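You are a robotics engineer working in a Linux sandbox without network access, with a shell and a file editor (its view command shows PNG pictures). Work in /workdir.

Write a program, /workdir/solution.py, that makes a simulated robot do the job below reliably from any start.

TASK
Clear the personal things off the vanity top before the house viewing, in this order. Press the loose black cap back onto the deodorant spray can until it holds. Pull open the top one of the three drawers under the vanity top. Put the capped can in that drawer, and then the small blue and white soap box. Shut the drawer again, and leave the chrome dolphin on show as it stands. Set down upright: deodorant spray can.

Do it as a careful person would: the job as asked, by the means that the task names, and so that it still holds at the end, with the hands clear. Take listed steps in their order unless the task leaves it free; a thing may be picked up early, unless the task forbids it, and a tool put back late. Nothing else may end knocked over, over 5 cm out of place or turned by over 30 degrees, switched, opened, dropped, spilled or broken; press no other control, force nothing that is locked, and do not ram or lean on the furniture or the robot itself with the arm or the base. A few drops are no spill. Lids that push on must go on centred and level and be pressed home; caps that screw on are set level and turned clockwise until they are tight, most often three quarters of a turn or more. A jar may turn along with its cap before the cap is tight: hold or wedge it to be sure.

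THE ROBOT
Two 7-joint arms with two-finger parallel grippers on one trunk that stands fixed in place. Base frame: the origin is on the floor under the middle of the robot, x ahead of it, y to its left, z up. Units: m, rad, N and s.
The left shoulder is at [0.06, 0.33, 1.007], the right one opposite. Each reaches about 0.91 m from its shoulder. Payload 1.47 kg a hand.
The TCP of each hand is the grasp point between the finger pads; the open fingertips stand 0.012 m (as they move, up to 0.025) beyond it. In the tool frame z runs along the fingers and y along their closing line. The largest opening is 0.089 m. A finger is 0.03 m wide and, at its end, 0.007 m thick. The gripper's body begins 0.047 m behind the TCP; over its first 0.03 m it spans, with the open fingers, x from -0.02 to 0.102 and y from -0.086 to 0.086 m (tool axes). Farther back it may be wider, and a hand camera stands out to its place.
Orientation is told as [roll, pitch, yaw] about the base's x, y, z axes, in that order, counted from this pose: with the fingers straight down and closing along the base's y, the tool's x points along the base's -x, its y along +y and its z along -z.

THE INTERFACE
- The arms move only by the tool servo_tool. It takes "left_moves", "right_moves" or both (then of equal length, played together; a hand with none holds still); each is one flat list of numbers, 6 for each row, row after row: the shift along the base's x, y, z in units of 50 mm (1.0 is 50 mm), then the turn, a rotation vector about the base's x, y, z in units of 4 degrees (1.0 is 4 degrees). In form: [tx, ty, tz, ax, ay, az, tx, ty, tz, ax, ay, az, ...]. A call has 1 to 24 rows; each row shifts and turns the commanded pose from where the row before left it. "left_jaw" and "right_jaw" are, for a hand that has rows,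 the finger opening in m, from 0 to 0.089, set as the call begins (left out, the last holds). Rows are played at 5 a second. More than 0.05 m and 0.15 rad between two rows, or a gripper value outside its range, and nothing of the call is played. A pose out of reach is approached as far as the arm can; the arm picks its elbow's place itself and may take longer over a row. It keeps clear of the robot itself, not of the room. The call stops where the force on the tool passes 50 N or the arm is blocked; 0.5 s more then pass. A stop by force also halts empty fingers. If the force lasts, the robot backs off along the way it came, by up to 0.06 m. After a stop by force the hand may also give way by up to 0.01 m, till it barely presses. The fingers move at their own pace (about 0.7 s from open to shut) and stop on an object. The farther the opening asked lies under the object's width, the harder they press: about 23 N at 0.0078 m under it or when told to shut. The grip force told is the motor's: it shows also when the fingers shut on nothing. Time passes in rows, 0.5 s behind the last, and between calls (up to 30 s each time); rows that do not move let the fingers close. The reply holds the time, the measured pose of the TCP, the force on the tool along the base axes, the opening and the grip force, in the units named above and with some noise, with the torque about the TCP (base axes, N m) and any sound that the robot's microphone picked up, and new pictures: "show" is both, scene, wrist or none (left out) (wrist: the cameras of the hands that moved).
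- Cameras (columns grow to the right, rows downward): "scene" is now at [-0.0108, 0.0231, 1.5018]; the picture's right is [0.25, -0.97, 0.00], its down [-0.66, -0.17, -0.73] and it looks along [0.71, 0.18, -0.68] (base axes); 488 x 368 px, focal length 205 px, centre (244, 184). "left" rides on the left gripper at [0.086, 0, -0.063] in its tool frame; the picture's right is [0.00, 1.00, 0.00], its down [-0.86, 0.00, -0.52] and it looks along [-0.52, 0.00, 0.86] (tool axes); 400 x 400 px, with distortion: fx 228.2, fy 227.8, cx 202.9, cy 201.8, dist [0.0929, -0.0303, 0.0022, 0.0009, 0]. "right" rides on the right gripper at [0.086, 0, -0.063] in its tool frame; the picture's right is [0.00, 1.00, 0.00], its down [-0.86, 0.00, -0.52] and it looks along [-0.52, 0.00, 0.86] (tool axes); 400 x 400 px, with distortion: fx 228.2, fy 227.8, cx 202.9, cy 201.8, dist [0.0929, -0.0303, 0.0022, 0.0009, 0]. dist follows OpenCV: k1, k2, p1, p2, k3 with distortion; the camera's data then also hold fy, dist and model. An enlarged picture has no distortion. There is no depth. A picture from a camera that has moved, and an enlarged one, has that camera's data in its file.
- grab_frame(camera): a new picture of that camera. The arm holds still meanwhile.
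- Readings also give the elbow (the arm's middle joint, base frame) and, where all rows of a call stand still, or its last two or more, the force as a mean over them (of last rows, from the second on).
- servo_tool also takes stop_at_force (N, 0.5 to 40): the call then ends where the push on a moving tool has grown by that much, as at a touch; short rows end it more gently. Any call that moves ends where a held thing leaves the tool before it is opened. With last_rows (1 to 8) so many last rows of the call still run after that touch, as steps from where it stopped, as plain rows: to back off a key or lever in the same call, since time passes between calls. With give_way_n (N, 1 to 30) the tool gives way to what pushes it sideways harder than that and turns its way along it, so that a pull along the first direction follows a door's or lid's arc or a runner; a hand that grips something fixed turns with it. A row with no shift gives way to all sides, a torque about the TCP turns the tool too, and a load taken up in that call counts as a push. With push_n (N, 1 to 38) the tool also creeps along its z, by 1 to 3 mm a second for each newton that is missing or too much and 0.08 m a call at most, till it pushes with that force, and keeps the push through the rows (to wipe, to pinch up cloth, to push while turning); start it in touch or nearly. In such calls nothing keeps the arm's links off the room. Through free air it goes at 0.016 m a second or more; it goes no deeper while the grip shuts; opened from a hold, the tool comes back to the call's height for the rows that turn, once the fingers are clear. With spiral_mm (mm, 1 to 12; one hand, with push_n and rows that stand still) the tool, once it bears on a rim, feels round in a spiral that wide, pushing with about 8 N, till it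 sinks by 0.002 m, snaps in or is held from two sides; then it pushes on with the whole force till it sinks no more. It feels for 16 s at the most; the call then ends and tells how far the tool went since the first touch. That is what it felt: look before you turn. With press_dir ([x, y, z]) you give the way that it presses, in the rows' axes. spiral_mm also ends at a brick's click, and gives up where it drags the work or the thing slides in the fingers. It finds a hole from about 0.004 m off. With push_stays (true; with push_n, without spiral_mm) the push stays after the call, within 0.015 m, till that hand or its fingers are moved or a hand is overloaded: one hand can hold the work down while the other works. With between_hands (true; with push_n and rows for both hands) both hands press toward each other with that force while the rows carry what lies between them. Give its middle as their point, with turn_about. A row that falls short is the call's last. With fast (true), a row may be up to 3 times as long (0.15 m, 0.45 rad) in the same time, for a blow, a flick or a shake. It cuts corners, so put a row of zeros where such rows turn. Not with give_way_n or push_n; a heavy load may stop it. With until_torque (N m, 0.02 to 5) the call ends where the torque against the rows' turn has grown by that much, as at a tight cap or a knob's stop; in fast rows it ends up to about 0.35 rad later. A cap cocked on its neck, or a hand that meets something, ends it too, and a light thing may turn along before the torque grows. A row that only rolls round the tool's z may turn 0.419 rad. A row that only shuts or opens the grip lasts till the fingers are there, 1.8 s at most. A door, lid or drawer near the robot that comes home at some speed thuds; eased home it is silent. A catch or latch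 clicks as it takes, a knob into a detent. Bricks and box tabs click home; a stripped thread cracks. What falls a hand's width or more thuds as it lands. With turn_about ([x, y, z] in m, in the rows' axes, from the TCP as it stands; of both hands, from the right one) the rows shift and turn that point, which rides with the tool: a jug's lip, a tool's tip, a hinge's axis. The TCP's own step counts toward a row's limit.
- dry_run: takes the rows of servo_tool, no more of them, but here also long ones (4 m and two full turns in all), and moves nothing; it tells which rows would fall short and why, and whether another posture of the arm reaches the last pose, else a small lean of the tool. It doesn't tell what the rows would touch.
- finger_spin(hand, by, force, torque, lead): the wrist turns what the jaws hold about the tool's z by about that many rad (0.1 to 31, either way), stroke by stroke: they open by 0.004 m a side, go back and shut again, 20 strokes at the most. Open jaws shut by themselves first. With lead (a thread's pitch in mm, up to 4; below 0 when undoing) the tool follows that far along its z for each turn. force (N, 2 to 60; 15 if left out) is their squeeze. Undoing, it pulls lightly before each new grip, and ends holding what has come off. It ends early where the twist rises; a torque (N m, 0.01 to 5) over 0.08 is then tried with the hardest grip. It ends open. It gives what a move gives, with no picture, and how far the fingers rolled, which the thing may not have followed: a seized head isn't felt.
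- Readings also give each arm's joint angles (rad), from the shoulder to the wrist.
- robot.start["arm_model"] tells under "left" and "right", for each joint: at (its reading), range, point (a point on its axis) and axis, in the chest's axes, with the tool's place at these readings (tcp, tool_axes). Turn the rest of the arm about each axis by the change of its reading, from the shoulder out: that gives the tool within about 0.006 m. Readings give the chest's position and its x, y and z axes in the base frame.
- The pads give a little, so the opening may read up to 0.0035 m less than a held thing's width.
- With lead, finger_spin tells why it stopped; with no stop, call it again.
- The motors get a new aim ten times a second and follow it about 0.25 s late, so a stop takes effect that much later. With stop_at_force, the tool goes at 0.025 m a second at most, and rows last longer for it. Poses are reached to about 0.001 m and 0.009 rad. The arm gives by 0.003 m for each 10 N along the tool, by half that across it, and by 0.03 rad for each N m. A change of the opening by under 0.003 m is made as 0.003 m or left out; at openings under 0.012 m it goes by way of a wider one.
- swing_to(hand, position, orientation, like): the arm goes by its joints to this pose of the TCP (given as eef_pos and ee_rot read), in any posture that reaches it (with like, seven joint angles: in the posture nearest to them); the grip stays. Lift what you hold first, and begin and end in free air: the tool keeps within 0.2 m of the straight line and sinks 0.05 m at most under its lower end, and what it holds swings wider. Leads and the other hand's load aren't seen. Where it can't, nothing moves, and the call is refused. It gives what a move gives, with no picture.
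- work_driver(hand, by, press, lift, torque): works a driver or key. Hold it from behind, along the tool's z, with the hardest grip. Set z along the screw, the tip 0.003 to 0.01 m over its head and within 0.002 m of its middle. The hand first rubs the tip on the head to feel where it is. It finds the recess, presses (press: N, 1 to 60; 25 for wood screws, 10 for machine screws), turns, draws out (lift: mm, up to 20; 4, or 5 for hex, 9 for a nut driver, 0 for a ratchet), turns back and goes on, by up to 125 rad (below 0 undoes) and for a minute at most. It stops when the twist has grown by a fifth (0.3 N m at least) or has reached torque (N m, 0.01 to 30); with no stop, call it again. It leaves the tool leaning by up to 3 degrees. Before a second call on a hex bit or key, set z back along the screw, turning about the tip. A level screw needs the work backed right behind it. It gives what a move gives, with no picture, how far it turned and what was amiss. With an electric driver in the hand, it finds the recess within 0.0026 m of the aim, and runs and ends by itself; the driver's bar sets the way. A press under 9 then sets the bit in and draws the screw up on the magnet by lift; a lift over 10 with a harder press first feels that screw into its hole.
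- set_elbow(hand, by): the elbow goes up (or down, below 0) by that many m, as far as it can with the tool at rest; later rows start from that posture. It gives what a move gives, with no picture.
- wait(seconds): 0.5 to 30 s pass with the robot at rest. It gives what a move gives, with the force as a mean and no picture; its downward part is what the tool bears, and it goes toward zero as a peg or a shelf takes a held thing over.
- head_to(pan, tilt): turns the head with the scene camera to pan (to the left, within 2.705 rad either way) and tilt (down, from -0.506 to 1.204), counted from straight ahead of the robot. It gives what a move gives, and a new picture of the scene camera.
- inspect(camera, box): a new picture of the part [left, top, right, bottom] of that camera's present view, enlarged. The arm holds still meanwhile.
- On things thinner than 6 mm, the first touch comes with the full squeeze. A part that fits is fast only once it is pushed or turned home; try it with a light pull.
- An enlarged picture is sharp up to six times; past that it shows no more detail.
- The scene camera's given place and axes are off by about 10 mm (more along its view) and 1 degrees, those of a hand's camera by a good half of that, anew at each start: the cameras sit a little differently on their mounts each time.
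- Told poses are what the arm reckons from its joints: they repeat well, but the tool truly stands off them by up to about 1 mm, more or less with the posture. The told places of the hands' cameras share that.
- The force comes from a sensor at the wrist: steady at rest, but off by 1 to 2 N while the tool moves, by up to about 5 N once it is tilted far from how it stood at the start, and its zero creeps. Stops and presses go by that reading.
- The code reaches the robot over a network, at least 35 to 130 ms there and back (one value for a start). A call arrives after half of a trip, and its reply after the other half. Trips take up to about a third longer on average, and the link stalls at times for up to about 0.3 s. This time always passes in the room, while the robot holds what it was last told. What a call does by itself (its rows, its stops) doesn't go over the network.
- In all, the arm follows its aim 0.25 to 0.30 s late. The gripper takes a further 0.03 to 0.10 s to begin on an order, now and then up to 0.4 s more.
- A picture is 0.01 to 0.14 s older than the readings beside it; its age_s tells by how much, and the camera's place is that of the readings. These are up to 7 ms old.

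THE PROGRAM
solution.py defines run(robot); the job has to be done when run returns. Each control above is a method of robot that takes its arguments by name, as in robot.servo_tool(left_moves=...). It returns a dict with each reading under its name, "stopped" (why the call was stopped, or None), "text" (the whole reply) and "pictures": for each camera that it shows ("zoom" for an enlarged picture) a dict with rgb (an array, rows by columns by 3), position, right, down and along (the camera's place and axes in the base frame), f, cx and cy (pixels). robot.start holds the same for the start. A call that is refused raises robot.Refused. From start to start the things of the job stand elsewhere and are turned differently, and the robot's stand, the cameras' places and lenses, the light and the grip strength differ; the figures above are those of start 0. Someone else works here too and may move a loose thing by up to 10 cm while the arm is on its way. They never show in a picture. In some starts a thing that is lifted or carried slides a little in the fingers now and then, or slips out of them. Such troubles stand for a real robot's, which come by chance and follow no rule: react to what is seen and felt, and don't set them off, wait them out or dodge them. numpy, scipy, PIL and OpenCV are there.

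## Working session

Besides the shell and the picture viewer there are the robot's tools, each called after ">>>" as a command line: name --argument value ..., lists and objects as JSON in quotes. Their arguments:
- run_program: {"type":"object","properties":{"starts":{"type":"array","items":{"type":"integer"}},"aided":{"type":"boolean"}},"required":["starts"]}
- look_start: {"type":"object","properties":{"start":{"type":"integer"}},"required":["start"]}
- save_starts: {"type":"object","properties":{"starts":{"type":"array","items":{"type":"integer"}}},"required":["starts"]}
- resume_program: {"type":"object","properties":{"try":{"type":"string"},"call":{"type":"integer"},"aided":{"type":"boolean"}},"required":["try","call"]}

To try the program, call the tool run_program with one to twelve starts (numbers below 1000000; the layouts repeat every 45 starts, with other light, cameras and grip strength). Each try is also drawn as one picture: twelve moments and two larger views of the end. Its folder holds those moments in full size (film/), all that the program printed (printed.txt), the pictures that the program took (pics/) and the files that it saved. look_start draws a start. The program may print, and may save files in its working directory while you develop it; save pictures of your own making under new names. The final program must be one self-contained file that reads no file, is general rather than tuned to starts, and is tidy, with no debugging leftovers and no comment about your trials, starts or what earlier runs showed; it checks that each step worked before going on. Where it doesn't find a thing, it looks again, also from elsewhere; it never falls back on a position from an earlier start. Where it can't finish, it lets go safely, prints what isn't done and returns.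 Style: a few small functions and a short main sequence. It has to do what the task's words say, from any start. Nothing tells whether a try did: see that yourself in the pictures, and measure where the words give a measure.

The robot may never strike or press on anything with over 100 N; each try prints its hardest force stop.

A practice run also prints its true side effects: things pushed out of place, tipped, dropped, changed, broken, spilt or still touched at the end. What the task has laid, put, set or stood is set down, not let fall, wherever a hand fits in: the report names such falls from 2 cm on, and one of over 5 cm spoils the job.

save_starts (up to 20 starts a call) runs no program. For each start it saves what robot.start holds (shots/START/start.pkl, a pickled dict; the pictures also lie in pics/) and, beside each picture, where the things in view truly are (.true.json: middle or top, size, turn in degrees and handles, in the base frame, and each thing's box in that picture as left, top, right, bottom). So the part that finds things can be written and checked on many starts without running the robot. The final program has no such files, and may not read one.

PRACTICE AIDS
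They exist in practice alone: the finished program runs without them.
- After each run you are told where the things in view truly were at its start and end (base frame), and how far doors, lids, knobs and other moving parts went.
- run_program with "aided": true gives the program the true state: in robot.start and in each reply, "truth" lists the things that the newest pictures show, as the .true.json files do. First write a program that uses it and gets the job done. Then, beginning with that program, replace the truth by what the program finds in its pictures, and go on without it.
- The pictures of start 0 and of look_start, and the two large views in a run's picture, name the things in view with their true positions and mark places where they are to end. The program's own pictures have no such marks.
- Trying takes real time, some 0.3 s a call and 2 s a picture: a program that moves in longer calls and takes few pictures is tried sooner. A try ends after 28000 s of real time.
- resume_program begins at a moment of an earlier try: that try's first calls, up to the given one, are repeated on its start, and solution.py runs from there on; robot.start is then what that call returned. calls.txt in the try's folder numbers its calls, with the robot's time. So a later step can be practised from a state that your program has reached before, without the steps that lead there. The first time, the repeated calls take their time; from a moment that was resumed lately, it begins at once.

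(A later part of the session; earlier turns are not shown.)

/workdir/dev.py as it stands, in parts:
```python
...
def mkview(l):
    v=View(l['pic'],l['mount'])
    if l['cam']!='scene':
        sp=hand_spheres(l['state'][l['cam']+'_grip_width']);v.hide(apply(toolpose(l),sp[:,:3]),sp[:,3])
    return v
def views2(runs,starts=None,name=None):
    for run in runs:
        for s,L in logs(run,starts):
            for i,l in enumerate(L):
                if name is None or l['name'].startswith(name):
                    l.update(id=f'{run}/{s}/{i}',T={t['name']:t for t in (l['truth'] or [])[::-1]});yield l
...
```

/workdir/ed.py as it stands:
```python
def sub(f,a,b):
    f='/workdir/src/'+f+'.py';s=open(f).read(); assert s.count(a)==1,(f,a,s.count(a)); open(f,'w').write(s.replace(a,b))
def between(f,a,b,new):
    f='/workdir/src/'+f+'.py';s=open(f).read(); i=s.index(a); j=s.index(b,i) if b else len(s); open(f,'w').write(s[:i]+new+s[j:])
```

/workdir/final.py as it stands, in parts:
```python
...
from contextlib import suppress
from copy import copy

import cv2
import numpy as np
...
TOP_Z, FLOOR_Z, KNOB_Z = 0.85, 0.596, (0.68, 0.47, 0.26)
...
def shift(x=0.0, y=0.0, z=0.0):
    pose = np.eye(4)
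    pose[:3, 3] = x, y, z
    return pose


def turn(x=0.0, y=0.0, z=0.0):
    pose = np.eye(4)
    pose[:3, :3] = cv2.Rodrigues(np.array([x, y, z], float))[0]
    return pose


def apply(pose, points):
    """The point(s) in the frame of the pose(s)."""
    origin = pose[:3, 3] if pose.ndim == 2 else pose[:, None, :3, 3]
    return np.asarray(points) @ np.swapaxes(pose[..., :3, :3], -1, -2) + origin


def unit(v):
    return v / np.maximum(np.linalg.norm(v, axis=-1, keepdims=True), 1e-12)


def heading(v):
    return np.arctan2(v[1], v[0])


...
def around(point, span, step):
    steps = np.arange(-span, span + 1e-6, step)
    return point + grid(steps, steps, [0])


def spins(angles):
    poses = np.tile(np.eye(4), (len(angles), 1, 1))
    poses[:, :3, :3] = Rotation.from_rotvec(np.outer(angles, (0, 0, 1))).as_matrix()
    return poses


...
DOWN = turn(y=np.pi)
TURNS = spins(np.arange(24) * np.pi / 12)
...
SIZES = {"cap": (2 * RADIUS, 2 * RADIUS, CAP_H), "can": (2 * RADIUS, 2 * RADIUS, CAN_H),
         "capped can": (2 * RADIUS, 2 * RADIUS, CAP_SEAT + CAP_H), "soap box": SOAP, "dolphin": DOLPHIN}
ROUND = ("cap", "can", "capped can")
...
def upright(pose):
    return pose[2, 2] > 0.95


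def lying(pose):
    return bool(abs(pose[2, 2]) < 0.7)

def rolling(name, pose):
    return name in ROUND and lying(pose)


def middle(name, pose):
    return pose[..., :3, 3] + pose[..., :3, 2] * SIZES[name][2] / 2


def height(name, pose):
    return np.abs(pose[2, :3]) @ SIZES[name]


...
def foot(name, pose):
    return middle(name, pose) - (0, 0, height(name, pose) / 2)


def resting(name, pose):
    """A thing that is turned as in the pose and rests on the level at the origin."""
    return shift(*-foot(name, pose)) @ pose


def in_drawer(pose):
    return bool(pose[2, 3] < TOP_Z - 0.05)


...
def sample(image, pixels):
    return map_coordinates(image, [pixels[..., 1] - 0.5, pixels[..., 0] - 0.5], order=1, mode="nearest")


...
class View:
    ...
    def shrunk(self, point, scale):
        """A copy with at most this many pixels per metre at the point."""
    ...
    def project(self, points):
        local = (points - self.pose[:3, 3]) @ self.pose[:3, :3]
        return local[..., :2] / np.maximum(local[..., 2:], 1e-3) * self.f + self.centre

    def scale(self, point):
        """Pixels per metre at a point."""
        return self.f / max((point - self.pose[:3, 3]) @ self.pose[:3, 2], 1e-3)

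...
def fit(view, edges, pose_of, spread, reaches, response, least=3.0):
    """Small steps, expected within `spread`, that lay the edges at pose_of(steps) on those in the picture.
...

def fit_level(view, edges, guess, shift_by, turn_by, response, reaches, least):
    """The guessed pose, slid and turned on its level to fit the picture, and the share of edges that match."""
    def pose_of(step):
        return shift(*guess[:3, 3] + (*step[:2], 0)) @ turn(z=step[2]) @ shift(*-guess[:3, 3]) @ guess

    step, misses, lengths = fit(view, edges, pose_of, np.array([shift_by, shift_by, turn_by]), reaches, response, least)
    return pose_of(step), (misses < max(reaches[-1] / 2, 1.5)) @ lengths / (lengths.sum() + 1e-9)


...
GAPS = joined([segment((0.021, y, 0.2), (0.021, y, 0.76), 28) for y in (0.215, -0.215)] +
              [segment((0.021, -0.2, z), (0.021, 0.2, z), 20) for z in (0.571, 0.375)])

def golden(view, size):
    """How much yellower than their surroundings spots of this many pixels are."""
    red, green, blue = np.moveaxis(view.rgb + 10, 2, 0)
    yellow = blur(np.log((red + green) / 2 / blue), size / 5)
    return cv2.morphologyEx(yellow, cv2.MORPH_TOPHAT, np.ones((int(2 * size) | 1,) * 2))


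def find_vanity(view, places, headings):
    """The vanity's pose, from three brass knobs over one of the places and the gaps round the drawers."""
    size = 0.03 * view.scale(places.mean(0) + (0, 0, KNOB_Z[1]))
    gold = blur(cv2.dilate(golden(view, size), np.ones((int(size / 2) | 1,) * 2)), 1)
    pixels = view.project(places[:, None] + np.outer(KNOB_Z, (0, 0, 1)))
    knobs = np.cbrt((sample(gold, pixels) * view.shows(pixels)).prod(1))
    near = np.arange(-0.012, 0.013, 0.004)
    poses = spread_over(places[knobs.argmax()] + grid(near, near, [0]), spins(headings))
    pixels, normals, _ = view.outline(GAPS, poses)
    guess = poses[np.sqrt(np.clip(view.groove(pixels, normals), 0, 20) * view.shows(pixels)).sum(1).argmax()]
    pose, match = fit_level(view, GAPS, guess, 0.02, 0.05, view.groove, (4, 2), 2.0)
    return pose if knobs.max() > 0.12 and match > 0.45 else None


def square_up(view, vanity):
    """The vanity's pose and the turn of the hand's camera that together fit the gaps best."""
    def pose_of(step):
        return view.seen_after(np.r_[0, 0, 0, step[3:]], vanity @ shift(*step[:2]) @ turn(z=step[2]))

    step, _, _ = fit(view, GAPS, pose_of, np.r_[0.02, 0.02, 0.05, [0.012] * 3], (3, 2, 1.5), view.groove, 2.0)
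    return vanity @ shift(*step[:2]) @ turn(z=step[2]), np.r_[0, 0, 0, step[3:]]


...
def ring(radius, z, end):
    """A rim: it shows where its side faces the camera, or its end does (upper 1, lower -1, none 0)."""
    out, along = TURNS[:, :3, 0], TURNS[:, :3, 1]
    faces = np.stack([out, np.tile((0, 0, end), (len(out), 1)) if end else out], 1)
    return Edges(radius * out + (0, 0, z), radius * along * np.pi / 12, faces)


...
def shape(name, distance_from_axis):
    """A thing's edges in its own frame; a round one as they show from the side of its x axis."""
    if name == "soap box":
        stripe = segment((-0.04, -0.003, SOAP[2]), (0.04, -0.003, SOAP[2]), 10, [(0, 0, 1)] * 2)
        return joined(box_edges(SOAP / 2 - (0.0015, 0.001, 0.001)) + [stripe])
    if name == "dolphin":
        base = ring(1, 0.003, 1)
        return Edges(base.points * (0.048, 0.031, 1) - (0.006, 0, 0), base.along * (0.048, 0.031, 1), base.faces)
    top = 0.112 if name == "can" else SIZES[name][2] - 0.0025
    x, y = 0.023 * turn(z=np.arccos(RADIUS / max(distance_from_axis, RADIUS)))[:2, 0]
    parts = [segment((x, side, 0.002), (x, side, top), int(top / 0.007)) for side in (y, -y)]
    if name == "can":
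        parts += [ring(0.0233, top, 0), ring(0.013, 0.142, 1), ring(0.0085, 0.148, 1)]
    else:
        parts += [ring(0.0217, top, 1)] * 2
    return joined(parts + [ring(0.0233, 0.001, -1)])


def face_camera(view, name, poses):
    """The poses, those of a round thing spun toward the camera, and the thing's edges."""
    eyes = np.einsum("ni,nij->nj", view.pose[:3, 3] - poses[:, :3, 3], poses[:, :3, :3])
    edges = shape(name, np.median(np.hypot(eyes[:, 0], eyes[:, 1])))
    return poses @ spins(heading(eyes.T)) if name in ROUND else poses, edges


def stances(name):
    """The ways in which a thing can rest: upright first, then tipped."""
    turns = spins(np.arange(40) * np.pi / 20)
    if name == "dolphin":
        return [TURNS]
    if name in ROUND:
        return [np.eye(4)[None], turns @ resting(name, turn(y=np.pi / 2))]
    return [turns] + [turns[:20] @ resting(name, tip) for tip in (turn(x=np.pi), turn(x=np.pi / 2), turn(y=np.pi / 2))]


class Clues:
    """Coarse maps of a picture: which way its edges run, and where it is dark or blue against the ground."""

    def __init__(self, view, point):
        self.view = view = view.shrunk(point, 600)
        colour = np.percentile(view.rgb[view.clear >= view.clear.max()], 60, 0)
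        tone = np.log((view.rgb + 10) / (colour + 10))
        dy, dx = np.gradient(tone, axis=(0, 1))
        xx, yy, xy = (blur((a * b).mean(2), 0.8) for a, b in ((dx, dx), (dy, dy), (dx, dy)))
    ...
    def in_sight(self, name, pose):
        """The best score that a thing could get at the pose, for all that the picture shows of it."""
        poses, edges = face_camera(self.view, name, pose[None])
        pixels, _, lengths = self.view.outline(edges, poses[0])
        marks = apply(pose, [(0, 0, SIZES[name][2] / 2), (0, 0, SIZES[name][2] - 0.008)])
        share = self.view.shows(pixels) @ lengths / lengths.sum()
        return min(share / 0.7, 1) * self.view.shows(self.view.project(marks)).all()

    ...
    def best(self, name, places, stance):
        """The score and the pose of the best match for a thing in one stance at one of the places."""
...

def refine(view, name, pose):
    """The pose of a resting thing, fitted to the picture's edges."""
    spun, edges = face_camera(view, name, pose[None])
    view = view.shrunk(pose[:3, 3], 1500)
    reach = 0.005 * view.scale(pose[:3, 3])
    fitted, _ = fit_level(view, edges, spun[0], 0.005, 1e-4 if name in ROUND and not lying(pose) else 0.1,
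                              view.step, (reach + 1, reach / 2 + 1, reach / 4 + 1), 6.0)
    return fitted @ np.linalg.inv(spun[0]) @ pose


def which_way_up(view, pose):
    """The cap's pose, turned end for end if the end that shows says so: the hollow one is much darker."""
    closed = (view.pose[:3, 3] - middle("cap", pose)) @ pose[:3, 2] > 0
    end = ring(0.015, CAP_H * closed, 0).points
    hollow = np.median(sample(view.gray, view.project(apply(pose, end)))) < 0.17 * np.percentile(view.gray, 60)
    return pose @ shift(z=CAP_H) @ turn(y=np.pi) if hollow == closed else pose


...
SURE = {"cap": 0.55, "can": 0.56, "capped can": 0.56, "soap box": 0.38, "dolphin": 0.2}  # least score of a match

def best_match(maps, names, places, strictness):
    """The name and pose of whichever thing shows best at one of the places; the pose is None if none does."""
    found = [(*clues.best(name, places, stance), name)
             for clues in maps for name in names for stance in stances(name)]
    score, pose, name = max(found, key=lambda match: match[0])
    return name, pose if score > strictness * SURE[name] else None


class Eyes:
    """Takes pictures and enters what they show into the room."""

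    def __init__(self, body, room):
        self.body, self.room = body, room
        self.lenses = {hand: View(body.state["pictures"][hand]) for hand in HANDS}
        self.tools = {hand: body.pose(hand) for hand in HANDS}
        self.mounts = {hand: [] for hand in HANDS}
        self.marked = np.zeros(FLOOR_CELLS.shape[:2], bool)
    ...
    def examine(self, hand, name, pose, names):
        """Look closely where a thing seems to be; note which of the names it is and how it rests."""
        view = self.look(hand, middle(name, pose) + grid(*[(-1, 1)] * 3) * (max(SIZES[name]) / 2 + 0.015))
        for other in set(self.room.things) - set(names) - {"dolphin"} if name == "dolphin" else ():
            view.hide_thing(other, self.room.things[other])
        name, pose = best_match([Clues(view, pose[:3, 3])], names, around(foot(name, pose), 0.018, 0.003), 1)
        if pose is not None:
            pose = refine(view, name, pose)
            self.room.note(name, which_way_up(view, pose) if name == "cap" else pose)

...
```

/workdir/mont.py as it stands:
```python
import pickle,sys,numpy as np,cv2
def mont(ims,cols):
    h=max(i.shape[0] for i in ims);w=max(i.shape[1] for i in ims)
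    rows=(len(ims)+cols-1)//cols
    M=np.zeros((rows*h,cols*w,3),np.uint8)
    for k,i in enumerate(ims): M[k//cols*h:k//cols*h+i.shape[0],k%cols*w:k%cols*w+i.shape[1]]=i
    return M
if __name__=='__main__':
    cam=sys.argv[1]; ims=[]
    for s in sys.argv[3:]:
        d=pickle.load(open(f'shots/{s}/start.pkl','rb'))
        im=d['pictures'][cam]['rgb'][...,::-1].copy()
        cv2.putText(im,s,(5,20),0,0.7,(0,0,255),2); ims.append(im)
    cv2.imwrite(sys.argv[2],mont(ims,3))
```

```bash
cd /workdir && python - <<'E'
from ed import *
sub('c_room','''    return pose[2, 2] > 0.95


def lying(pose):
    return bool(abs(pose[2, 2]) < 0.7)''','''    return pose[2, 2] > 0.97


def lying(pose):
    """Whether a thing lies on its side or leans."""
    return bool(abs(pose[2, 2]) < 0.97)''')
sub('c_room','''    return np.abs(pose[2, :3]) @ SIZES[name]
''','''    x, y, z = np.abs(pose[2, :3]) * SIZES[name]
    return z + (np.hypot(x, y) if name in ROUND else x + y)
''')
between('f_see','def fit_level(',None,'')
sub('f_find','''    pose, match = fit_level(view, GAPS, guess, 0.02, 0.05, view.groove, (4, 2), 2.0)
    return pose if knobs.max() > 0.12 and match > 0.45 else None
''','''    step, misses, lengths = fit(view, GAPS, lambda step: nudged(guess, step), np.array([0.02, 0.02, 0.05]),
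                                (4, 2), view.groove, 2.0)
    return nudged(guess, step) if knobs.max() > 0.12 and (misses < 1.5) @ lengths > 0.45 * lengths.sum() else None
''')
sub('f_find','''def golden(view''','''def nudged(vanity, step):
    return vanity @ shift(*step[:2]) @ turn(z=step[2])


def golden(view''')
sub('f_find','''np.r_[0, 0, 0, step[3:]], vanity @ shift(*step[:2]) @ turn(z=step[2]))''','''np.r_[0, 0, 0, step[3:]], nudged(vanity, step))''')
sub('f_find','''    return vanity @ shift(*step[:2]) @ turn(z=step[2]), np.r_[0, 0, 0, step[3:]]''','''    return nudged(vanity, step), np.r_[0, 0, 0, step[3:]]''')
between('f_find','def stances(name)','class Clues','''def stances(name, may_lean):
    """The ways in which a thing can rest: upright first, then tipped, and leaning on something."""
    turns = spins(np.arange(40) * np.pi / 20)
    if name == "dolphin":
        return [TURNS]
    if name in ROUND:
        tilts = np.radians([90] + [25, 40, 55, 68, 80, 100, 112, 125, 140, 155] * may_lean)
        return [np.eye(4)[None]] + [turns @ resting(name, turn(y=tilt)) for tilt in tilts] + [
            resting(name, DOWN)[None]] * may_lean
    return [turns] + [turns[:20] @ resting(name, tip) for tip in (turn(x=np.pi), turn(x=np.pi / 2), turn(y=np.pi / 2))]


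''')
between('f_find','def refine(','def which_way_up','''def refine(view, name, pose):
    """The pose of a resting thing, fitted to the picture's edges. A fallen can may lean or lie on something."""
    spun, edges = face_camera(view, name, pose[None])
    view, across = view.shrunk(pose[:3, 3], 1500), unit(np.cross((0, 0, 1), pose[:3, 2]))
    reach, fallen = 0.005 * view.scale(pose[:3, 3]), rolling(name, pose) and name != "cap"
    spread = np.array([0.005, 0.005, 0.002 * fallen, 0.1 * (name not in ROUND or lying(pose)), 0.1 * fallen]) + 1e-5

    def pose_of(step):
        return shift(*foot(name, pose) + step[:3]) @ resting(name, turn(z=step[3]) @ turn(*step[4] * across) @ spun[0])

    step, _, _ = fit(view, edges, pose_of, spread, reach / np.array([1, 2, 4]) + 1, view.step, 6.0)
    return pose_of(step) @ np.linalg.inv(spun[0]) @ pose


''')
between('f_eyes','def best_match(','class Eyes','''def best_match(maps, names, places, strictness, may_lean=False):
    """The name and pose of whichever thing shows best at one of the places; the pose is None if none does."""
    found = []
    for name, clues in product(names, maps):
        for stance in stances(name, may_lean):
            found.append((*clues.best(name, places, stance), name))
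            if found[-1][0] > 0.82 and upright(stance[0]):
                break
    score, pose, name = max(found, key=lambda match: match[0])
    return name, pose if score > strictness * SURE[name] else None


''')
sub('a_base','from copy import copy\n','from copy import copy\nfrom itertools import product\n')
sub('f_eyes','''        name, pose = best_match([Clues(view, pose[:3, 3])], names, around(foot(name, pose), 0.018, 0.003), 1)
''','''        may_lean = name == "capped can" and in_drawer(pose)
        places = around(foot(name, pose), *(0.04, 0.004) if may_lean else (0.018, 0.003))
        name, pose = best_match([Clues(view, pose[:3, 3])], names, places, 1, may_lean)
''')
E
cat > ev6.py <<'E'
# replay examine/track of the can in the drawer against truth
from dev import *
import types
n='capped can'
def err(l,P):
    T=l['T'];c=np.array(T['deodorant can']['centre']);e=(apply(P,(0,0,.077))-c)*1e3;o=f"err {e.round()} tilt {np.degrees(np.arccos(P[2,2])):.0f}/{T['deodorant can']['tilt']}"
    if 'lid' in T: o+=f" ang {np.degrees(np.arccos(min(1,unit(T['lid']['centre']-c)@P[:3,2]))):.0f}"
    return o
if __name__=='__main__':
  last=None
  for run,starts in eval(sys.argv[1]):
   for l in views2([run],starts):
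    if l['name'] not in('examine '+n,'track '+n) or 'deodorant can' not in l['T'] or l['T']['deodorant can']['centre'][2]>.8: continue
    v=mkview(l);t=time.time()
    if l['name'].startswith('examine'):
        c=np.array(l['T']['deodorant can']['centre']);f=np.r_[c[:2]+(.012,-.02),FLOOR_Z]
        C=Clues(v,c);F=[C.best(n,around(f,.04,.004),st) for st in stances(n,True)];sc,P=max(F,key=lambda x:x[0]);o=str([round(float(x[0]),2) for x in F])
    elif last is not None:
        C=Clues(v,middle(n,last));turns=spins([0] if not lying(last) else np.arange(-.45,.5,.09));sc,P=C.best(n,around(foot(n,last),.045,.003),turns@resting(n,last));o=f'{sc:.2f} sight {C.in_sight(n,last):.2f}'
    last=refine(v,n,P);print(l['id'],l['name'][:5],o,err(l,P),'->',err(l,last),f'{time.time()-t:.1f}s',flush=True)
E
export OMP_NUM_THREADS=1 OPENBLAS_NUM_THREADS=1; python ev6.py "[(25,[50,58])]" > /tmp/a.txt & python ev6.py "[(25,[87]),(22,[48]),(27,[48])]" > /tmp/b.txt; wait; cat /tmp/a.txt /tmp/b.txt
```

```text
25/50/29 exami [0.52, 0.62, 0.62, 0.67, 0.67, 0.71, 0.71, 0.68, 0.72, 0.67, 0.55, 0.63, 0.37] err [ -1. -17. -15.] tilt 112/45 ang 156 -> err [ -3. -18.  -2.] tilt 120/45 ang 164 9.2s
25/50/30 track 0.50 sight 1.00 err [-7. -8. -2.] tilt 120/45 ang 163 -> err [ -8. -11.  -4.] tilt 123/45 ang 167 0.3s
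25/50/32 exami [0.49, 0.62, 0.62, 0.67, 0.67, 0.71, 0.7, 0.68, 0.71, 0.67, 0.54, 0.62, 0.36] err [ -1. -16. -15.] tilt 112/45 ang 156 -> err [ -3. -18.  -1.] tilt 120/45 ang 164 9.2s
25/50/33 track 0.51 sight 1.00 err [-7. -8. -1.] tilt 120/45 ang 164 -> err [-6. -9.  1.] tilt 127/45 ang 171 0.3s
25/50/35 exami [0.5, 0.62, 0.63, 0.68, 0.67, 0.72, 0.71, 0.69, 0.73, 0.67, 0.54, 0.62, 0.37] err [ -1. -16. -15.] tilt 112/45 ang 156 -> err [ -3. -17.   0.] tilt 121/45 ang 165 9.3s
25/50/36 track 0.34 sight 1.00 err [-7. -7.  0.] tilt 121/45 ang 162 -> err [-1. -5.  8.] tilt 130/45 ang 174 0.3s
25/50/38 exami [0.5, 0.62, 0.63, 0.67, 0.67, 0.72, 0.71, 0.69, 0.72, 0.68, 0.54, 0.62, 0.36] err [ -1. -17. -15.] tilt 112/45 ang 156 -> err [ -2. -18.  -3.] tilt 119/45 ang 164 8.8s
25/50/39 track 0.29 sight 1.00 err [-8. -8. -3.] tilt 119/45 ang 161 -> err [-2. -7.  8.] tilt 133/45 ang 178 0.3s
25/50/41 exami [0.51, 0.62, 0.63, 0.68, 0.67, 0.71, 0.71, 0.68, 0.71, 0.67, 0.54, 0.63, 0.37] err [ -1. -16. -15.] tilt 112/45 ang 156 -> err [ -2. -18.  -1.] tilt 120/45 ang 164 9.2s
25/50/42 track 0.50 sight 1.00 err [ -6. -10.  -1.] tilt 120/45 ang 164 -> err [-4. -8.  5.] tilt 130/45 ang 175 0.4s
25/50/44 exami [0.5, 0.62, 0.62, 0.68, 0.67, 0.72, 0.71, 0.69, 0.72, 0.67, 0.54, 0.62, 0.38] err [ -1. -16. -15.] tilt 112/45 ang 156 -> err [ -3. -18.  -1.] tilt 120/45 ang 164 9.6s
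25/50/45 track 0.32 sight 1.00 err [-7. -7. -1.] tilt 120/45 ang 162 -> err [-2. -7.  8.] tilt 133/45 ang 177 0.3s
25/50/47 exami [0.5, 0.62, 0.64, 0.68, 0.67, 0.72, 0.71, 0.68, 0.72, 0.68, 0.54, 0.63, 0.38] err [ -1. -17. -15.] tilt 112/45 ang 156 -> err [ -4. -16.   7.] tilt 122/45 ang 167 9.2s
25/50/48 track 0.52 sight 1.00 err [-1. -6.  7.] tilt 122/45 ang 165 -> err [ 1. -4.  9.] tilt 128/45 ang 172 0.5s
25/50/50 exami [0.5, 0.61, 0.62, 0.68, 0.66, 0.71, 0.7, 0.68, 0.72, 0.68, 0.54, 0.63, 0.38] err [ -1. -17. -15.] tilt 112/45 ang 156 -> err [ -2. -18.  -0.] tilt 120/45 ang 164 8.8s
25/50/51 track 0.33 sight 1.00 err [-7. -8. -0.] tilt 120/45 ang 162 -> err [-1. -6. 10.] tilt 134/45 ang 179 0.3s
25/58/29 exami [0.9, 0.36, 0.8, 0.51, 0.38, 0.44, 0.4, 0.38, 0.37, 0.37, 0.5, 0.61, 0.57] err [ 1.  3. -0.] tilt 0/0 ang 0 -> err [2. 3. 0.] tilt 0/0 ang 0 9.1s
25/58/31 exami [0.91, 0.36, 0.8, 0.52, 0.38, 0.45, 0.39, 0.37, 0.37, 0.37, 0.48, 0.61, 0.56] err [ 1.  3. -0.] tilt 0/0 ang 0 -> err [2. 3. 0.] tilt 0/0 ang 0 8.5s
25/58/40 exami [0.9, 0.37, 0.78, 0.52, 0.38, 0.45, 0.4, 0.38, 0.37, 0.37, 0.5, 0.6, 0.54] err [ 0.  3. -0.] tilt 0/0 ang 0 -> err [2. 3. 0.] tilt 0/0 ang 0 9.2s
25/87/29 exami [0.2, 0.84, 0.61, 0.57, 0.6, 0.67, 0.79, 0.77, 0.7, 0.67, 0.5, 0.4, 0.21] err [-4.  3.  0.] tilt 90/90 -> err [-2. -0.  6.] tilt 94/90 8.7s
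25/87/30 track 0.83 sight 1.00 err [ 2. -0.  6.] tilt 94/90 ang 4 -> err [ 1. -1. -0.] tilt 92/90 ang 2 0.5s
25/87/32 exami [0.19, 0.85, 0.61, 0.56, 0.6, 0.63, 0.78, 0.83, 0.77, 0.68, 0.51, 0.37, 0.22] err [-4.  2.  0.] tilt 90/90 -> err [-3.  0.  7.] tilt 100/90 9.0s
25/87/33 track 0.79 sight 1.00 err [-2.  3.  7.] tilt 100/90 ang 11 -> err [-3. -0. -2.] tilt 94/90 ang 4 0.4s
25/87/35 exami [0.16, 0.82, 0.61, 0.5, 0.49, 0.63, 0.75, 0.79, 0.75, 0.65, 0.5, 0.34, 0.25] err [-2.  2.  0.] tilt 90/90 -> err [-2. -1.  7.] tilt 94/90 8.8s
25/87/36 track 0.87 sight 0.96 err [-1.  4.  7.] tilt 94/90 ang 4 -> err [-1.  2.  1.] tilt 92/90 ang 2 0.4s
25/87/37 track 0.73 sight 0.79 err [-4.  4.  1.] tilt 92/90 ang 2 -> err [-2.  3. -1.] tilt 92/90 ang 2 0.5s
25/87/38 track 0.44 sight 0.26 err [-17.  22.  -1.] tilt 92/90 ang 2 -> err [-15.  19.  -2.] tilt 91/90 ang 2 0.5s
25/87/49 exami [0.91, 0.37, 0.84, 0.68, 0.35, 0.4, 0.4, 0.37, 0.38, 0.41, 0.4, 0.69, 0.28] err [-3.  1. -0.] tilt 0/0 ang 0 -> err [-3.  1.  0.] tilt 0/0 ang 0 7.6s
25/87/51 exami [0.91, 0.36, 0.84, 0.68, 0.32, 0.4, 0.41, 0.37, 0.38, 0.41, 0.4, 0.69, 0.28] err [-3.  1. -0.] tilt 0/0 ang 0 -> err [-3.  1.  0.] tilt 0/0 ang 0 7.8s
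25/87/60 exami [0.91, 0.36, 0.83, 0.67, 0.35, 0.39, 0.39, 0.36, 0.38, 0.4, 0.4, 0.69, 0.26] err [-4.  1. -0.] tilt 0/0 ang 0 -> err [-3.  1.  0.] tilt 0/0 ang 0 7.5s
22/48/29 exami [0.12, 0.8, 0.63, 0.55, 0.57, 0.61, 0.72, 0.78, 0.68, 0.65, 0.4, 0.48, 0.18] err [-2.  4.  0.] tilt 90/90 -> err [-2.  2. -0.] tilt 90/90 8.5s
22/48/30 track 0.81 sight 1.00 err [ 1.  2. -0.] tilt 90/90 ang 0 -> err [ 1.  2. -0.] tilt 90/90 ang 0 0.4s
22/48/32 exami [0.3, 0.79, 0.67, 0.5, 0.64, 0.65, 0.76, 0.79, 0.69, 0.71, 0.47, 0.66, 0.18] err [-2.  3. 15.] tilt 100/90 -> err [-1.  3. -7.] tilt 90/90 9.4s
22/48/33 track 0.87 sight 1.00 err [-4.  1. -7.] tilt 90/90 ang 0 -> err [-2.  1. -4.] tilt 91/90 ang 1 0.4s
22/48/35 exami [0.36, 0.8, 0.53, 0.57, 0.68, 0.63, 0.75, 0.78, 0.71, 0.71, 0.55, 0.53, 0.4] err [-1. 15.  0.] tilt 90/90 -> err [-2. 15. -0.] tilt 90/90 9.5s
22/48/36 track 0.74 sight 1.00 err [-0.  9. -0.] tilt 90/90 ang 179 -> err [-0. 10. -1.] tilt 90/90 ang 180 0.4s
22/48/38 exami [0.33, 0.78, 0.49, 0.57, 0.62, 0.63, 0.72, 0.74, 0.7, 0.66, 0.59, 0.46, 0.24] err [-0.  3.  0.] tilt 90/90 -> err [-1.  3. -0.] tilt 90/90 8.9s
22/48/39 track 0.83 sight 1.00 err [-2. -1. -0.] tilt 90/90 ang 0 -> err [-2. -1. -0.] tilt 90/90 ang 0 0.4s
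22/48/41 exami [0.28, 0.79, 0.52, 0.52, 0.65, 0.63, 0.73, 0.75, 0.7, 0.69, 0.51, 0.58, 0.23] err [-0.  4.  0.] tilt 90/90 -> err [-1.  3. -1.] tilt 90/90 8.4s
22/48/42 track 0.86 sight 1.00 err [-3.  2. -1.] tilt 90/90 ang 1 -> err [-3.  2. -1.] tilt 90/90 ang 1 0.5s
22/48/44 exami [0.33, 0.78, 0.49, 0.56, 0.63, 0.66, 0.72, 0.76, 0.66, 0.67, 0.64, 0.46, 0.33] err [-0.  3.  0.] tilt 90/90 -> err [-1.  2. -1.] tilt 90/90 8.4s
22/48/45 track 0.86 sight 1.00 err [-3.  1. -1.] tilt 90/90 ang 1 -> err [-3.  1. -1.] tilt 90/90 ang 1 0.4s
22/48/47 exami [0.25, 0.77, 0.51, 0.53, 0.61, 0.56, 0.71, 0.73, 0.68, 0.67, 0.45, 0.53, 0.23] err [-2. 15.  0.] tilt 90/90 -> err [-3. 15. -0.] tilt 90/90 8.2s
22/48/48 track 0.52 sight 1.00 err [-4. 60. -0.] tilt 90/90 ang 180 -> err [-7. 58. -3.] tilt 90/90 ang 180 0.4s
22/48/50 exami [0.19, 0.75, 0.31, 0.59, 0.56, 0.65, 0.73, 0.76, 0.71, 0.65, 0.56, 0.34, 0.19] err [-2.  4. 15.] tilt 100/90 -> err [-0.  3. -4.] tilt 90/90 7.9s
22/48/51 track 0.84 sight 1.00 err [-2. -1. -4.] tilt 90/90 ang 1 -> err [-1.  0. -3.] tilt 90/90 ang 1 0.4s
22/48/53 exami [0.26, 0.78, 0.56, 0.53, 0.57, 0.58, 0.73, 0.76, 0.69, 0.65, 0.45, 0.41, 0.23] err [-1.  3.  0.] tilt 90/90 -> err [-1.  2. -0.] tilt 90/90 7.8s
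22/48/54 track 0.85 sight 1.00 err [-1. -1. -0.] tilt 90/90 ang 0 -> err [-2.  0. -2.] tilt 90/90 ang 0 0.4s
22/48/56 exami [0.19, 0.79, 0.35, 0.58, 0.55, 0.65, 0.73, 0.76, 0.71, 0.65, 0.57, 0.33, 0.21] err [-1.  3.  0.] tilt 90/90 -> err [-1.  3. -0.] tilt 90/90 8.1s
22/48/57 track 0.85 sight 1.00 err [-1. -0. -0.] tilt 90/90 ang 0 -> err [-2.  1. -3.] tilt 90/90 ang 0 0.4s
22/48/59 exami [0.21, 0.8, 0.38, 0.55, 0.58, 0.6, 0.74, 0.78, 0.71, 0.68, 0.53, 0.44, 0.19] err [-1.  3.  0.] tilt 90/90 -> err [-2.  2. -0.] tilt 90/90 7.9s
22/48/60 track 0.83 sight 1.00 err [-2.  3. -0.] tilt 90/90 ang 0 -> err [-2.  3. -0.] tilt 95/90 ang 5 0.4s
22/48/62 exami [0.26, 0.77, 0.38, 0.6, 0.56, 0.69, 0.7, 0.75, 0.72, 0.66, 0.61, 0.39, 0.13] err [0. 3. 0.] tilt 90/90 -> err [-1.  2. -0.] tilt 90/90 7.8s
22/48/63 track 0.86 sight 1.00 err [-2.  2. -0.] tilt 90/90 ang 0 -> err [-2.  2. -0.] tilt 90/90 ang 0 0.4s
22/48/65 exami [0.22, 0.8, 0.36, 0.56, 0.57, 0.59, 0.73, 0.77, 0.71, 0.66, 0.53, 0.43, 0.2] err [-1.  3.  0.] tilt 90/90 -> err [-1.  2. -0.] tilt 90/90 7.9s
22/48/66 track 0.86 sight 1.00 err [-1.  1. -0.] tilt 90/90 ang 2 -> err [-1.  1. -0.] tilt 90/90 ang 2 0.4s
22/48/68 exami [0.24, 0.78, 0.36, 0.6, 0.55, 0.68, 0.73, 0.76, 0.73, 0.66, 0.62, 0.39, 0.18] err [0. 3. 0.] tilt 90/90 -> err [-1.  3. -2.] tilt 90/90 8.0s
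22/48/69 track 0.88 sight 1.00 err [-1.  1. -2.] tilt 90/90 ang 0 -> err [-1.  1. -2.] tilt 90/90 ang 0 0.3s
22/48/71 exami [0.17, 0.79, 0.42, 0.58, 0.58, 0.59, 0.73, 0.77, 0.71, 0.66, 0.51, 0.38, 0.22] err [-2.  4.  0.] tilt 90/90 -> err [-2.  3. -0.] tilt 90/90 7.5s
22/48/72 track 0.86 sight 1.00 err [-2.  3. -0.] tilt 90/90 ang 0 -> err [-4.  2. -4.] tilt 91/90 ang 1 0.4s
27/48/1 exami [0.4, 0.82, 0.61, 0.53, 0.57, 0.62, 0.76, 0.82, 0.73, 0.68, 0.49, 0.49, 0.51] err [0. 2. 0.] tilt 90/90 -> err [ 0.  2. -0.] tilt 90/90 6.8s
27/48/2 track 0.78 sight 1.00 err [-7.  4. -0.] tilt 90/90 ang 0 -> err [-5.  2.  5.] tilt 88/90 ang 2 0.4s
27/48/4 exami [0.26, 0.83, 0.61, 0.58, 0.57, 0.65, 0.75, 0.81, 0.78, 0.68, 0.48, 0.41, 0.4] err [0. 4. 0.] tilt 90/90 -> err [ 0.  5. -8.] tilt 91/90 7.2s
27/48/5 track 0.83 sight 1.00 err [-15.  12.  -8.] tilt 91/90 ang 2 -> err [-15.  12.  -8.] tilt 89/90 ang 3 0.5s
27/48/7 exami [0.36, 0.6, 0.42, 0.47, 0.5, 0.5, 0.63, 0.56, 0.51, 0.55, 0.47, 0.43, 0.31] err [-4. 15. 13.] tilt 80/90 -> err [-2. 16.  7.] tilt 88/90 7.5s
27/48/8 track 0.59 sight 1.00 err [-7.  6.  7.] tilt 88/90 ang 177 -> err [-7.  8.  6.] tilt 89/90 ang 178 0.3s
27/48/10 exami [0.34, 0.79, 0.58, 0.51, 0.55, 0.61, 0.73, 0.8, 0.74, 0.63, 0.45, 0.44, 0.29] err [-3.  4. 15.] tilt 100/90 -> err [-2.  5.  5.] tilt 93/90 7.7s
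```

```bash
cd /workdir && cat > ev7.py <<'E'
from dev import *
n='capped can';ims=[]
for run,starts in [(25,[50,87,58,48]),(22,[48]),(27,[48])]:
  k=0
  for l in views2([run],starts):
    T=l['T']
    if l['name'] not in('examine '+n,'track '+n) or 'deodorant can' not in T or 'lid' not in T or T['deodorant can']['centre'][2]>.8: continue
    k+=1
    if k%4!=1: continue
    c=np.array(T['deodorant can']['centre']);a=unit(T['lid']['centre']-c)
    P=shift(*c-.077*a)@turn(z=heading(a))@turn(y=np.arccos(a[2]));v=mkview(l);P=face_camera(v,n,P[None])[0][0]
    an,z=np.meshgrid(np.linspace(-1.4,1.4,84),np.arange(.176,-.01,-.0005),indexing='xy')
    px=v.project(apply(P,np.stack([.0235*np.cos(an),.0235*np.sin(an),z],-1).reshape(-1,3)))
    im=np.stack([sample(l['pic']['rgb'][...,j].astype(float),px) for j in(2,1,0)],-1).reshape(*z.shape,3).astype(np.uint8).copy()
    for zz in(0,.05,.1,.12,.166): cv2.line(im,(0,int((.176-zz)/.0005)),(6,int((.176-zz)/.0005)),(0,0,255))
    cv2.putText(im,l['id'],(2,10),0,.35,(0,0,255));ims.append(im)
print(len(ims));W=14;ims+=[ims[0]*0]*(-len(ims)%W);cv2.imwrite('v/a.png',np.vstack([np.hstack(ims[i:i+W]) for i in range(0,len(ims),W)]))
E
python ev7.py
```

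```text
12
```

View /workdir/v/a.png

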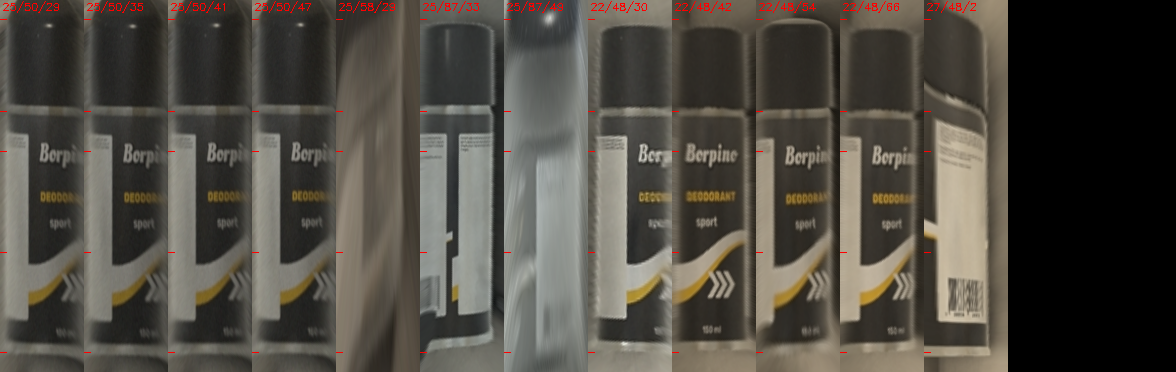

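```bash
cd /workdir && python - <<'E'
from ed import *
sub('f_find','''        parts += [ring(0.0217, top, 1)] * 2
''','''        parts += [ring(0.0217, top, 1)] * 2 + [ring(0.0233, z, 0) for z in (0.1225, 0.118, 0.005) if z < top - 0.1 + 0.06]
'''.replace('if z < top - 0.1 + 0.06','if name != "cap"'))
s=open('ev6.py').read()
s=s.replace("    v=mkview(l);t=time.time()\n","    if l['name'].startswith('examine'): cnt[l['id'][:5]]=cnt.get(l['id'][:5],0)+1\n    if cnt.get(l['id'][:5],0) not in(1,2,3,7): continue\n    v=mkview(l);t=time.time()\n").replace("  last=None\n","  last=None;cnt={}\n")
s=s.replace("o=str([round(float(x[0]),2) for x in F])","o=' '.join(f'{x[0]*100:.0f}' for x in F)")
open('ev6.py','w').write(s)
E
export OMP_NUM_THREADS=1 OPENBLAS_NUM_THREADS=1; python ev6.py "[(25,[50,58]),(27,[48])]" > /tmp/a.txt & python ev6.py "[(25,[87]),(22,[48])]" > /tmp/b.txt; wait; cat /tmp/a.txt /tmp/b.txt
```

```text
25/50/29 exami 46 45 58 66 69 57 53 54 58 60 50 72 38 err [-11. -61.  20.] tilt 155/45 ang 113 -> err [-10. -62.  19.] tilt 157/45 ang 115 13.5s
25/50/30 track 0.17 sight 1.00 err [ 30. -73.  19.] tilt 157/45 ang 112 -> err [ 28. -80.  15.] tilt 153/45 ang 109 0.6s
25/50/32 exami 46 45 57 67 69 57 52 53 58 60 49 73 38 err [-11. -61.  20.] tilt 155/45 ang 113 -> err [-10. -62.  19.] tilt 156/45 ang 115 13.6s
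25/50/33 track 0.20 sight 1.00 err [ 29. -71.  19.] tilt 156/45 ang 112 -> err [ 29. -75.  18.] tilt 154/45 ang 110 0.6s
25/50/35 exami 46 45 58 68 69 58 53 53 59 60 50 72 38 err [-10. -60.  20.] tilt 155/45 ang 114 -> err [ -9. -62.  19.] tilt 157/45 ang 115 14.2s
25/50/36 track 0.14 sight 1.00 err [-54. -59.  19.] tilt 157/45 ang 116 -> err [-54. -49.  19.] tilt 150/45 ang 110 0.4s
25/50/47 exami 46 44 58 67 69 57 53 54 58 61 49 71 36 err [-11. -61.  20.] tilt 155/45 ang 113 -> err [ -9. -62.  20.] tilt 157/45 ang 115 13.5s
25/50/48 track 0.19 sight 1.00 err [-18. -49.  20.] tilt 157/45 ang 112 -> err [-20. -53.  20.] tilt 153/45 ang 108 0.5s
25/58/29 exami 83 29 69 45 34 37 31 31 29 26 55 59 55 err [ 1.  3. -0.] tilt 0/0 ang 0 -> err [2. 3. 0.] tilt 0/0 ang 0 14.0s
25/58/31 exami 83 30 69 42 32 37 30 31 28 27 54 60 54 err [ 1.  3. -0.] tilt 0/0 ang 0 -> err [2. 3. 0.] tilt 0/0 ang 0 14.3s
25/58/40 exami 82 29 68 46 35 37 31 31 29 25 55 58 52 err [ 1.  3. -0.] tilt 0/0 ang 0 -> err [2. 3. 0.] tilt 0/0 ang 0 14.3s
27/48/1 exami 41 81 46 43 49 61 75 76 62 47 44 37 55 err [0. 2. 0.] tilt 90/90 -> err [0. 1. 2.] tilt 90/90 12.1s
27/48/2 track 0.76 sight 1.00 err [-6.  1.  2.] tilt 90/90 ang 0 -> err [-5.  2.  5.] tilt 88/90 ang 2 0.7s
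27/48/4 exami 30 81 45 46 50 62 74 76 60 50 38 35 46 err [0. 3. 0.] tilt 90/90 -> err [-1.  1.  3.] tilt 90/90 12.8s
27/48/5 track 0.73 sight 1.00 err [-6. -2.  3.] tilt 90/90 ang 1 -> err [-4.  0.  4.] tilt 88/90 ang 2 0.8s
27/48/7 exami 31 52 35 40 44 41 51 49 49 40 39 33 39 err [-2.  1.  0.] tilt 90/90 -> err [-2.  1.  4.] tilt 91/90 13.6s
27/48/8 track 0.62 sight 1.00 err [-7. -4.  4.] tilt 91/90 ang 3 -> err [-5. -1.  9.] tilt 87/90 ang 5 0.8s
25/87/29 exami 24 83 41 42 49 62 77 81 66 47 35 38 29 err [-3.  2.  0.] tilt 90/90 -> err [-2.  0.  3.] tilt 91/90 13.5s
25/87/30 track 0.83 sight 1.00 err [ 1. -1.  3.] tilt 91/90 ang 1 -> err [ 1. -1.  1.] tilt 90/90 ang 1 0.6s
25/87/32 exami 27 83 44 42 49 62 77 81 65 47 35 32 31 err [-3.  1.  0.] tilt 90/90 -> err [-3.  0.  3.] tilt 91/90 13.9s
25/87/33 track 0.86 sight 1.00 err [-2.  0.  3.] tilt 91/90 ang 1 -> err [-2. -0. -0.] tilt 90/90 ang 1 0.6s
25/87/35 exami 21 79 49 41 43 57 73 75 59 46 37 33 29 err [-2.  2.  0.] tilt 90/90 -> err [-2. -0.  3.] tilt 91/90 13.0s
25/87/36 track 0.80 sight 0.93 err [ 1. -0.  3.] tilt 91/90 ang 1 -> err [-0.  1.  1.] tilt 91/90 ang 1 0.6s
25/87/37 track 0.64 sight 0.77 err [-3.  4.  1.] tilt 91/90 ang 1 -> err [-3.  4. -1.] tilt 93/90 ang 3 0.9s
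25/87/38 track 0.16 sight 0.27 err [-14.   9.  -1.] tilt 93/90 ang 7 -> err [-16.  10.  -9.] tilt 89/90 ang 1 0.6s
22/48/29 exami 15 78 49 41 46 57 72 72 61 45 39 35 19 err [-2.  2.  0.] tilt 90/90 -> err [-2.  1.  2.] tilt 91/90 12.3s
22/48/30 track 0.79 sight 1.00 err [1. 1. 2.] tilt 91/90 ang 1 -> err [ 1.  0. -0.] tilt 90/90 ang 0 0.6s
22/48/32 exami 26 79 57 41 54 59 73 73 63 51 48 52 22 err [0. 2. 0.] tilt 90/90 -> err [-1.  1.  2.] tilt 91/90 14.1s
22/48/33 track 0.84 sight 1.00 err [ 1. -0.  2.] tilt 91/90 ang 1 -> err [ 0. -1. -1.] tilt 91/90 ang 1 0.7s
22/48/35 exami 40 79 47 47 58 57 75 75 64 53 46 52 45 err [-1.  3.  0.] tilt 90/90 -> err [-2.  2.  2.] tilt 90/90 14.5s
22/48/36 track 0.84 sight 1.00 err [ 1. -0.  2.] tilt 90/90 ang 0 -> err [ 1. -0.  2.] tilt 90/90 ang 0 0.7s
22/48/47 exami 22 77 42 44 52 52 71 73 62 49 42 46 25 err [-0.  2.  0.] tilt 90/90 -> err [-2.  1.  2.] tilt 90/90 13.6s
22/48/48 track 0.83 sight 1.00 err [-1. -1.  2.] tilt 90/90 ang 0 -> err [-2.  0. -2.] tilt 90/90 ang 0 0.7s
```

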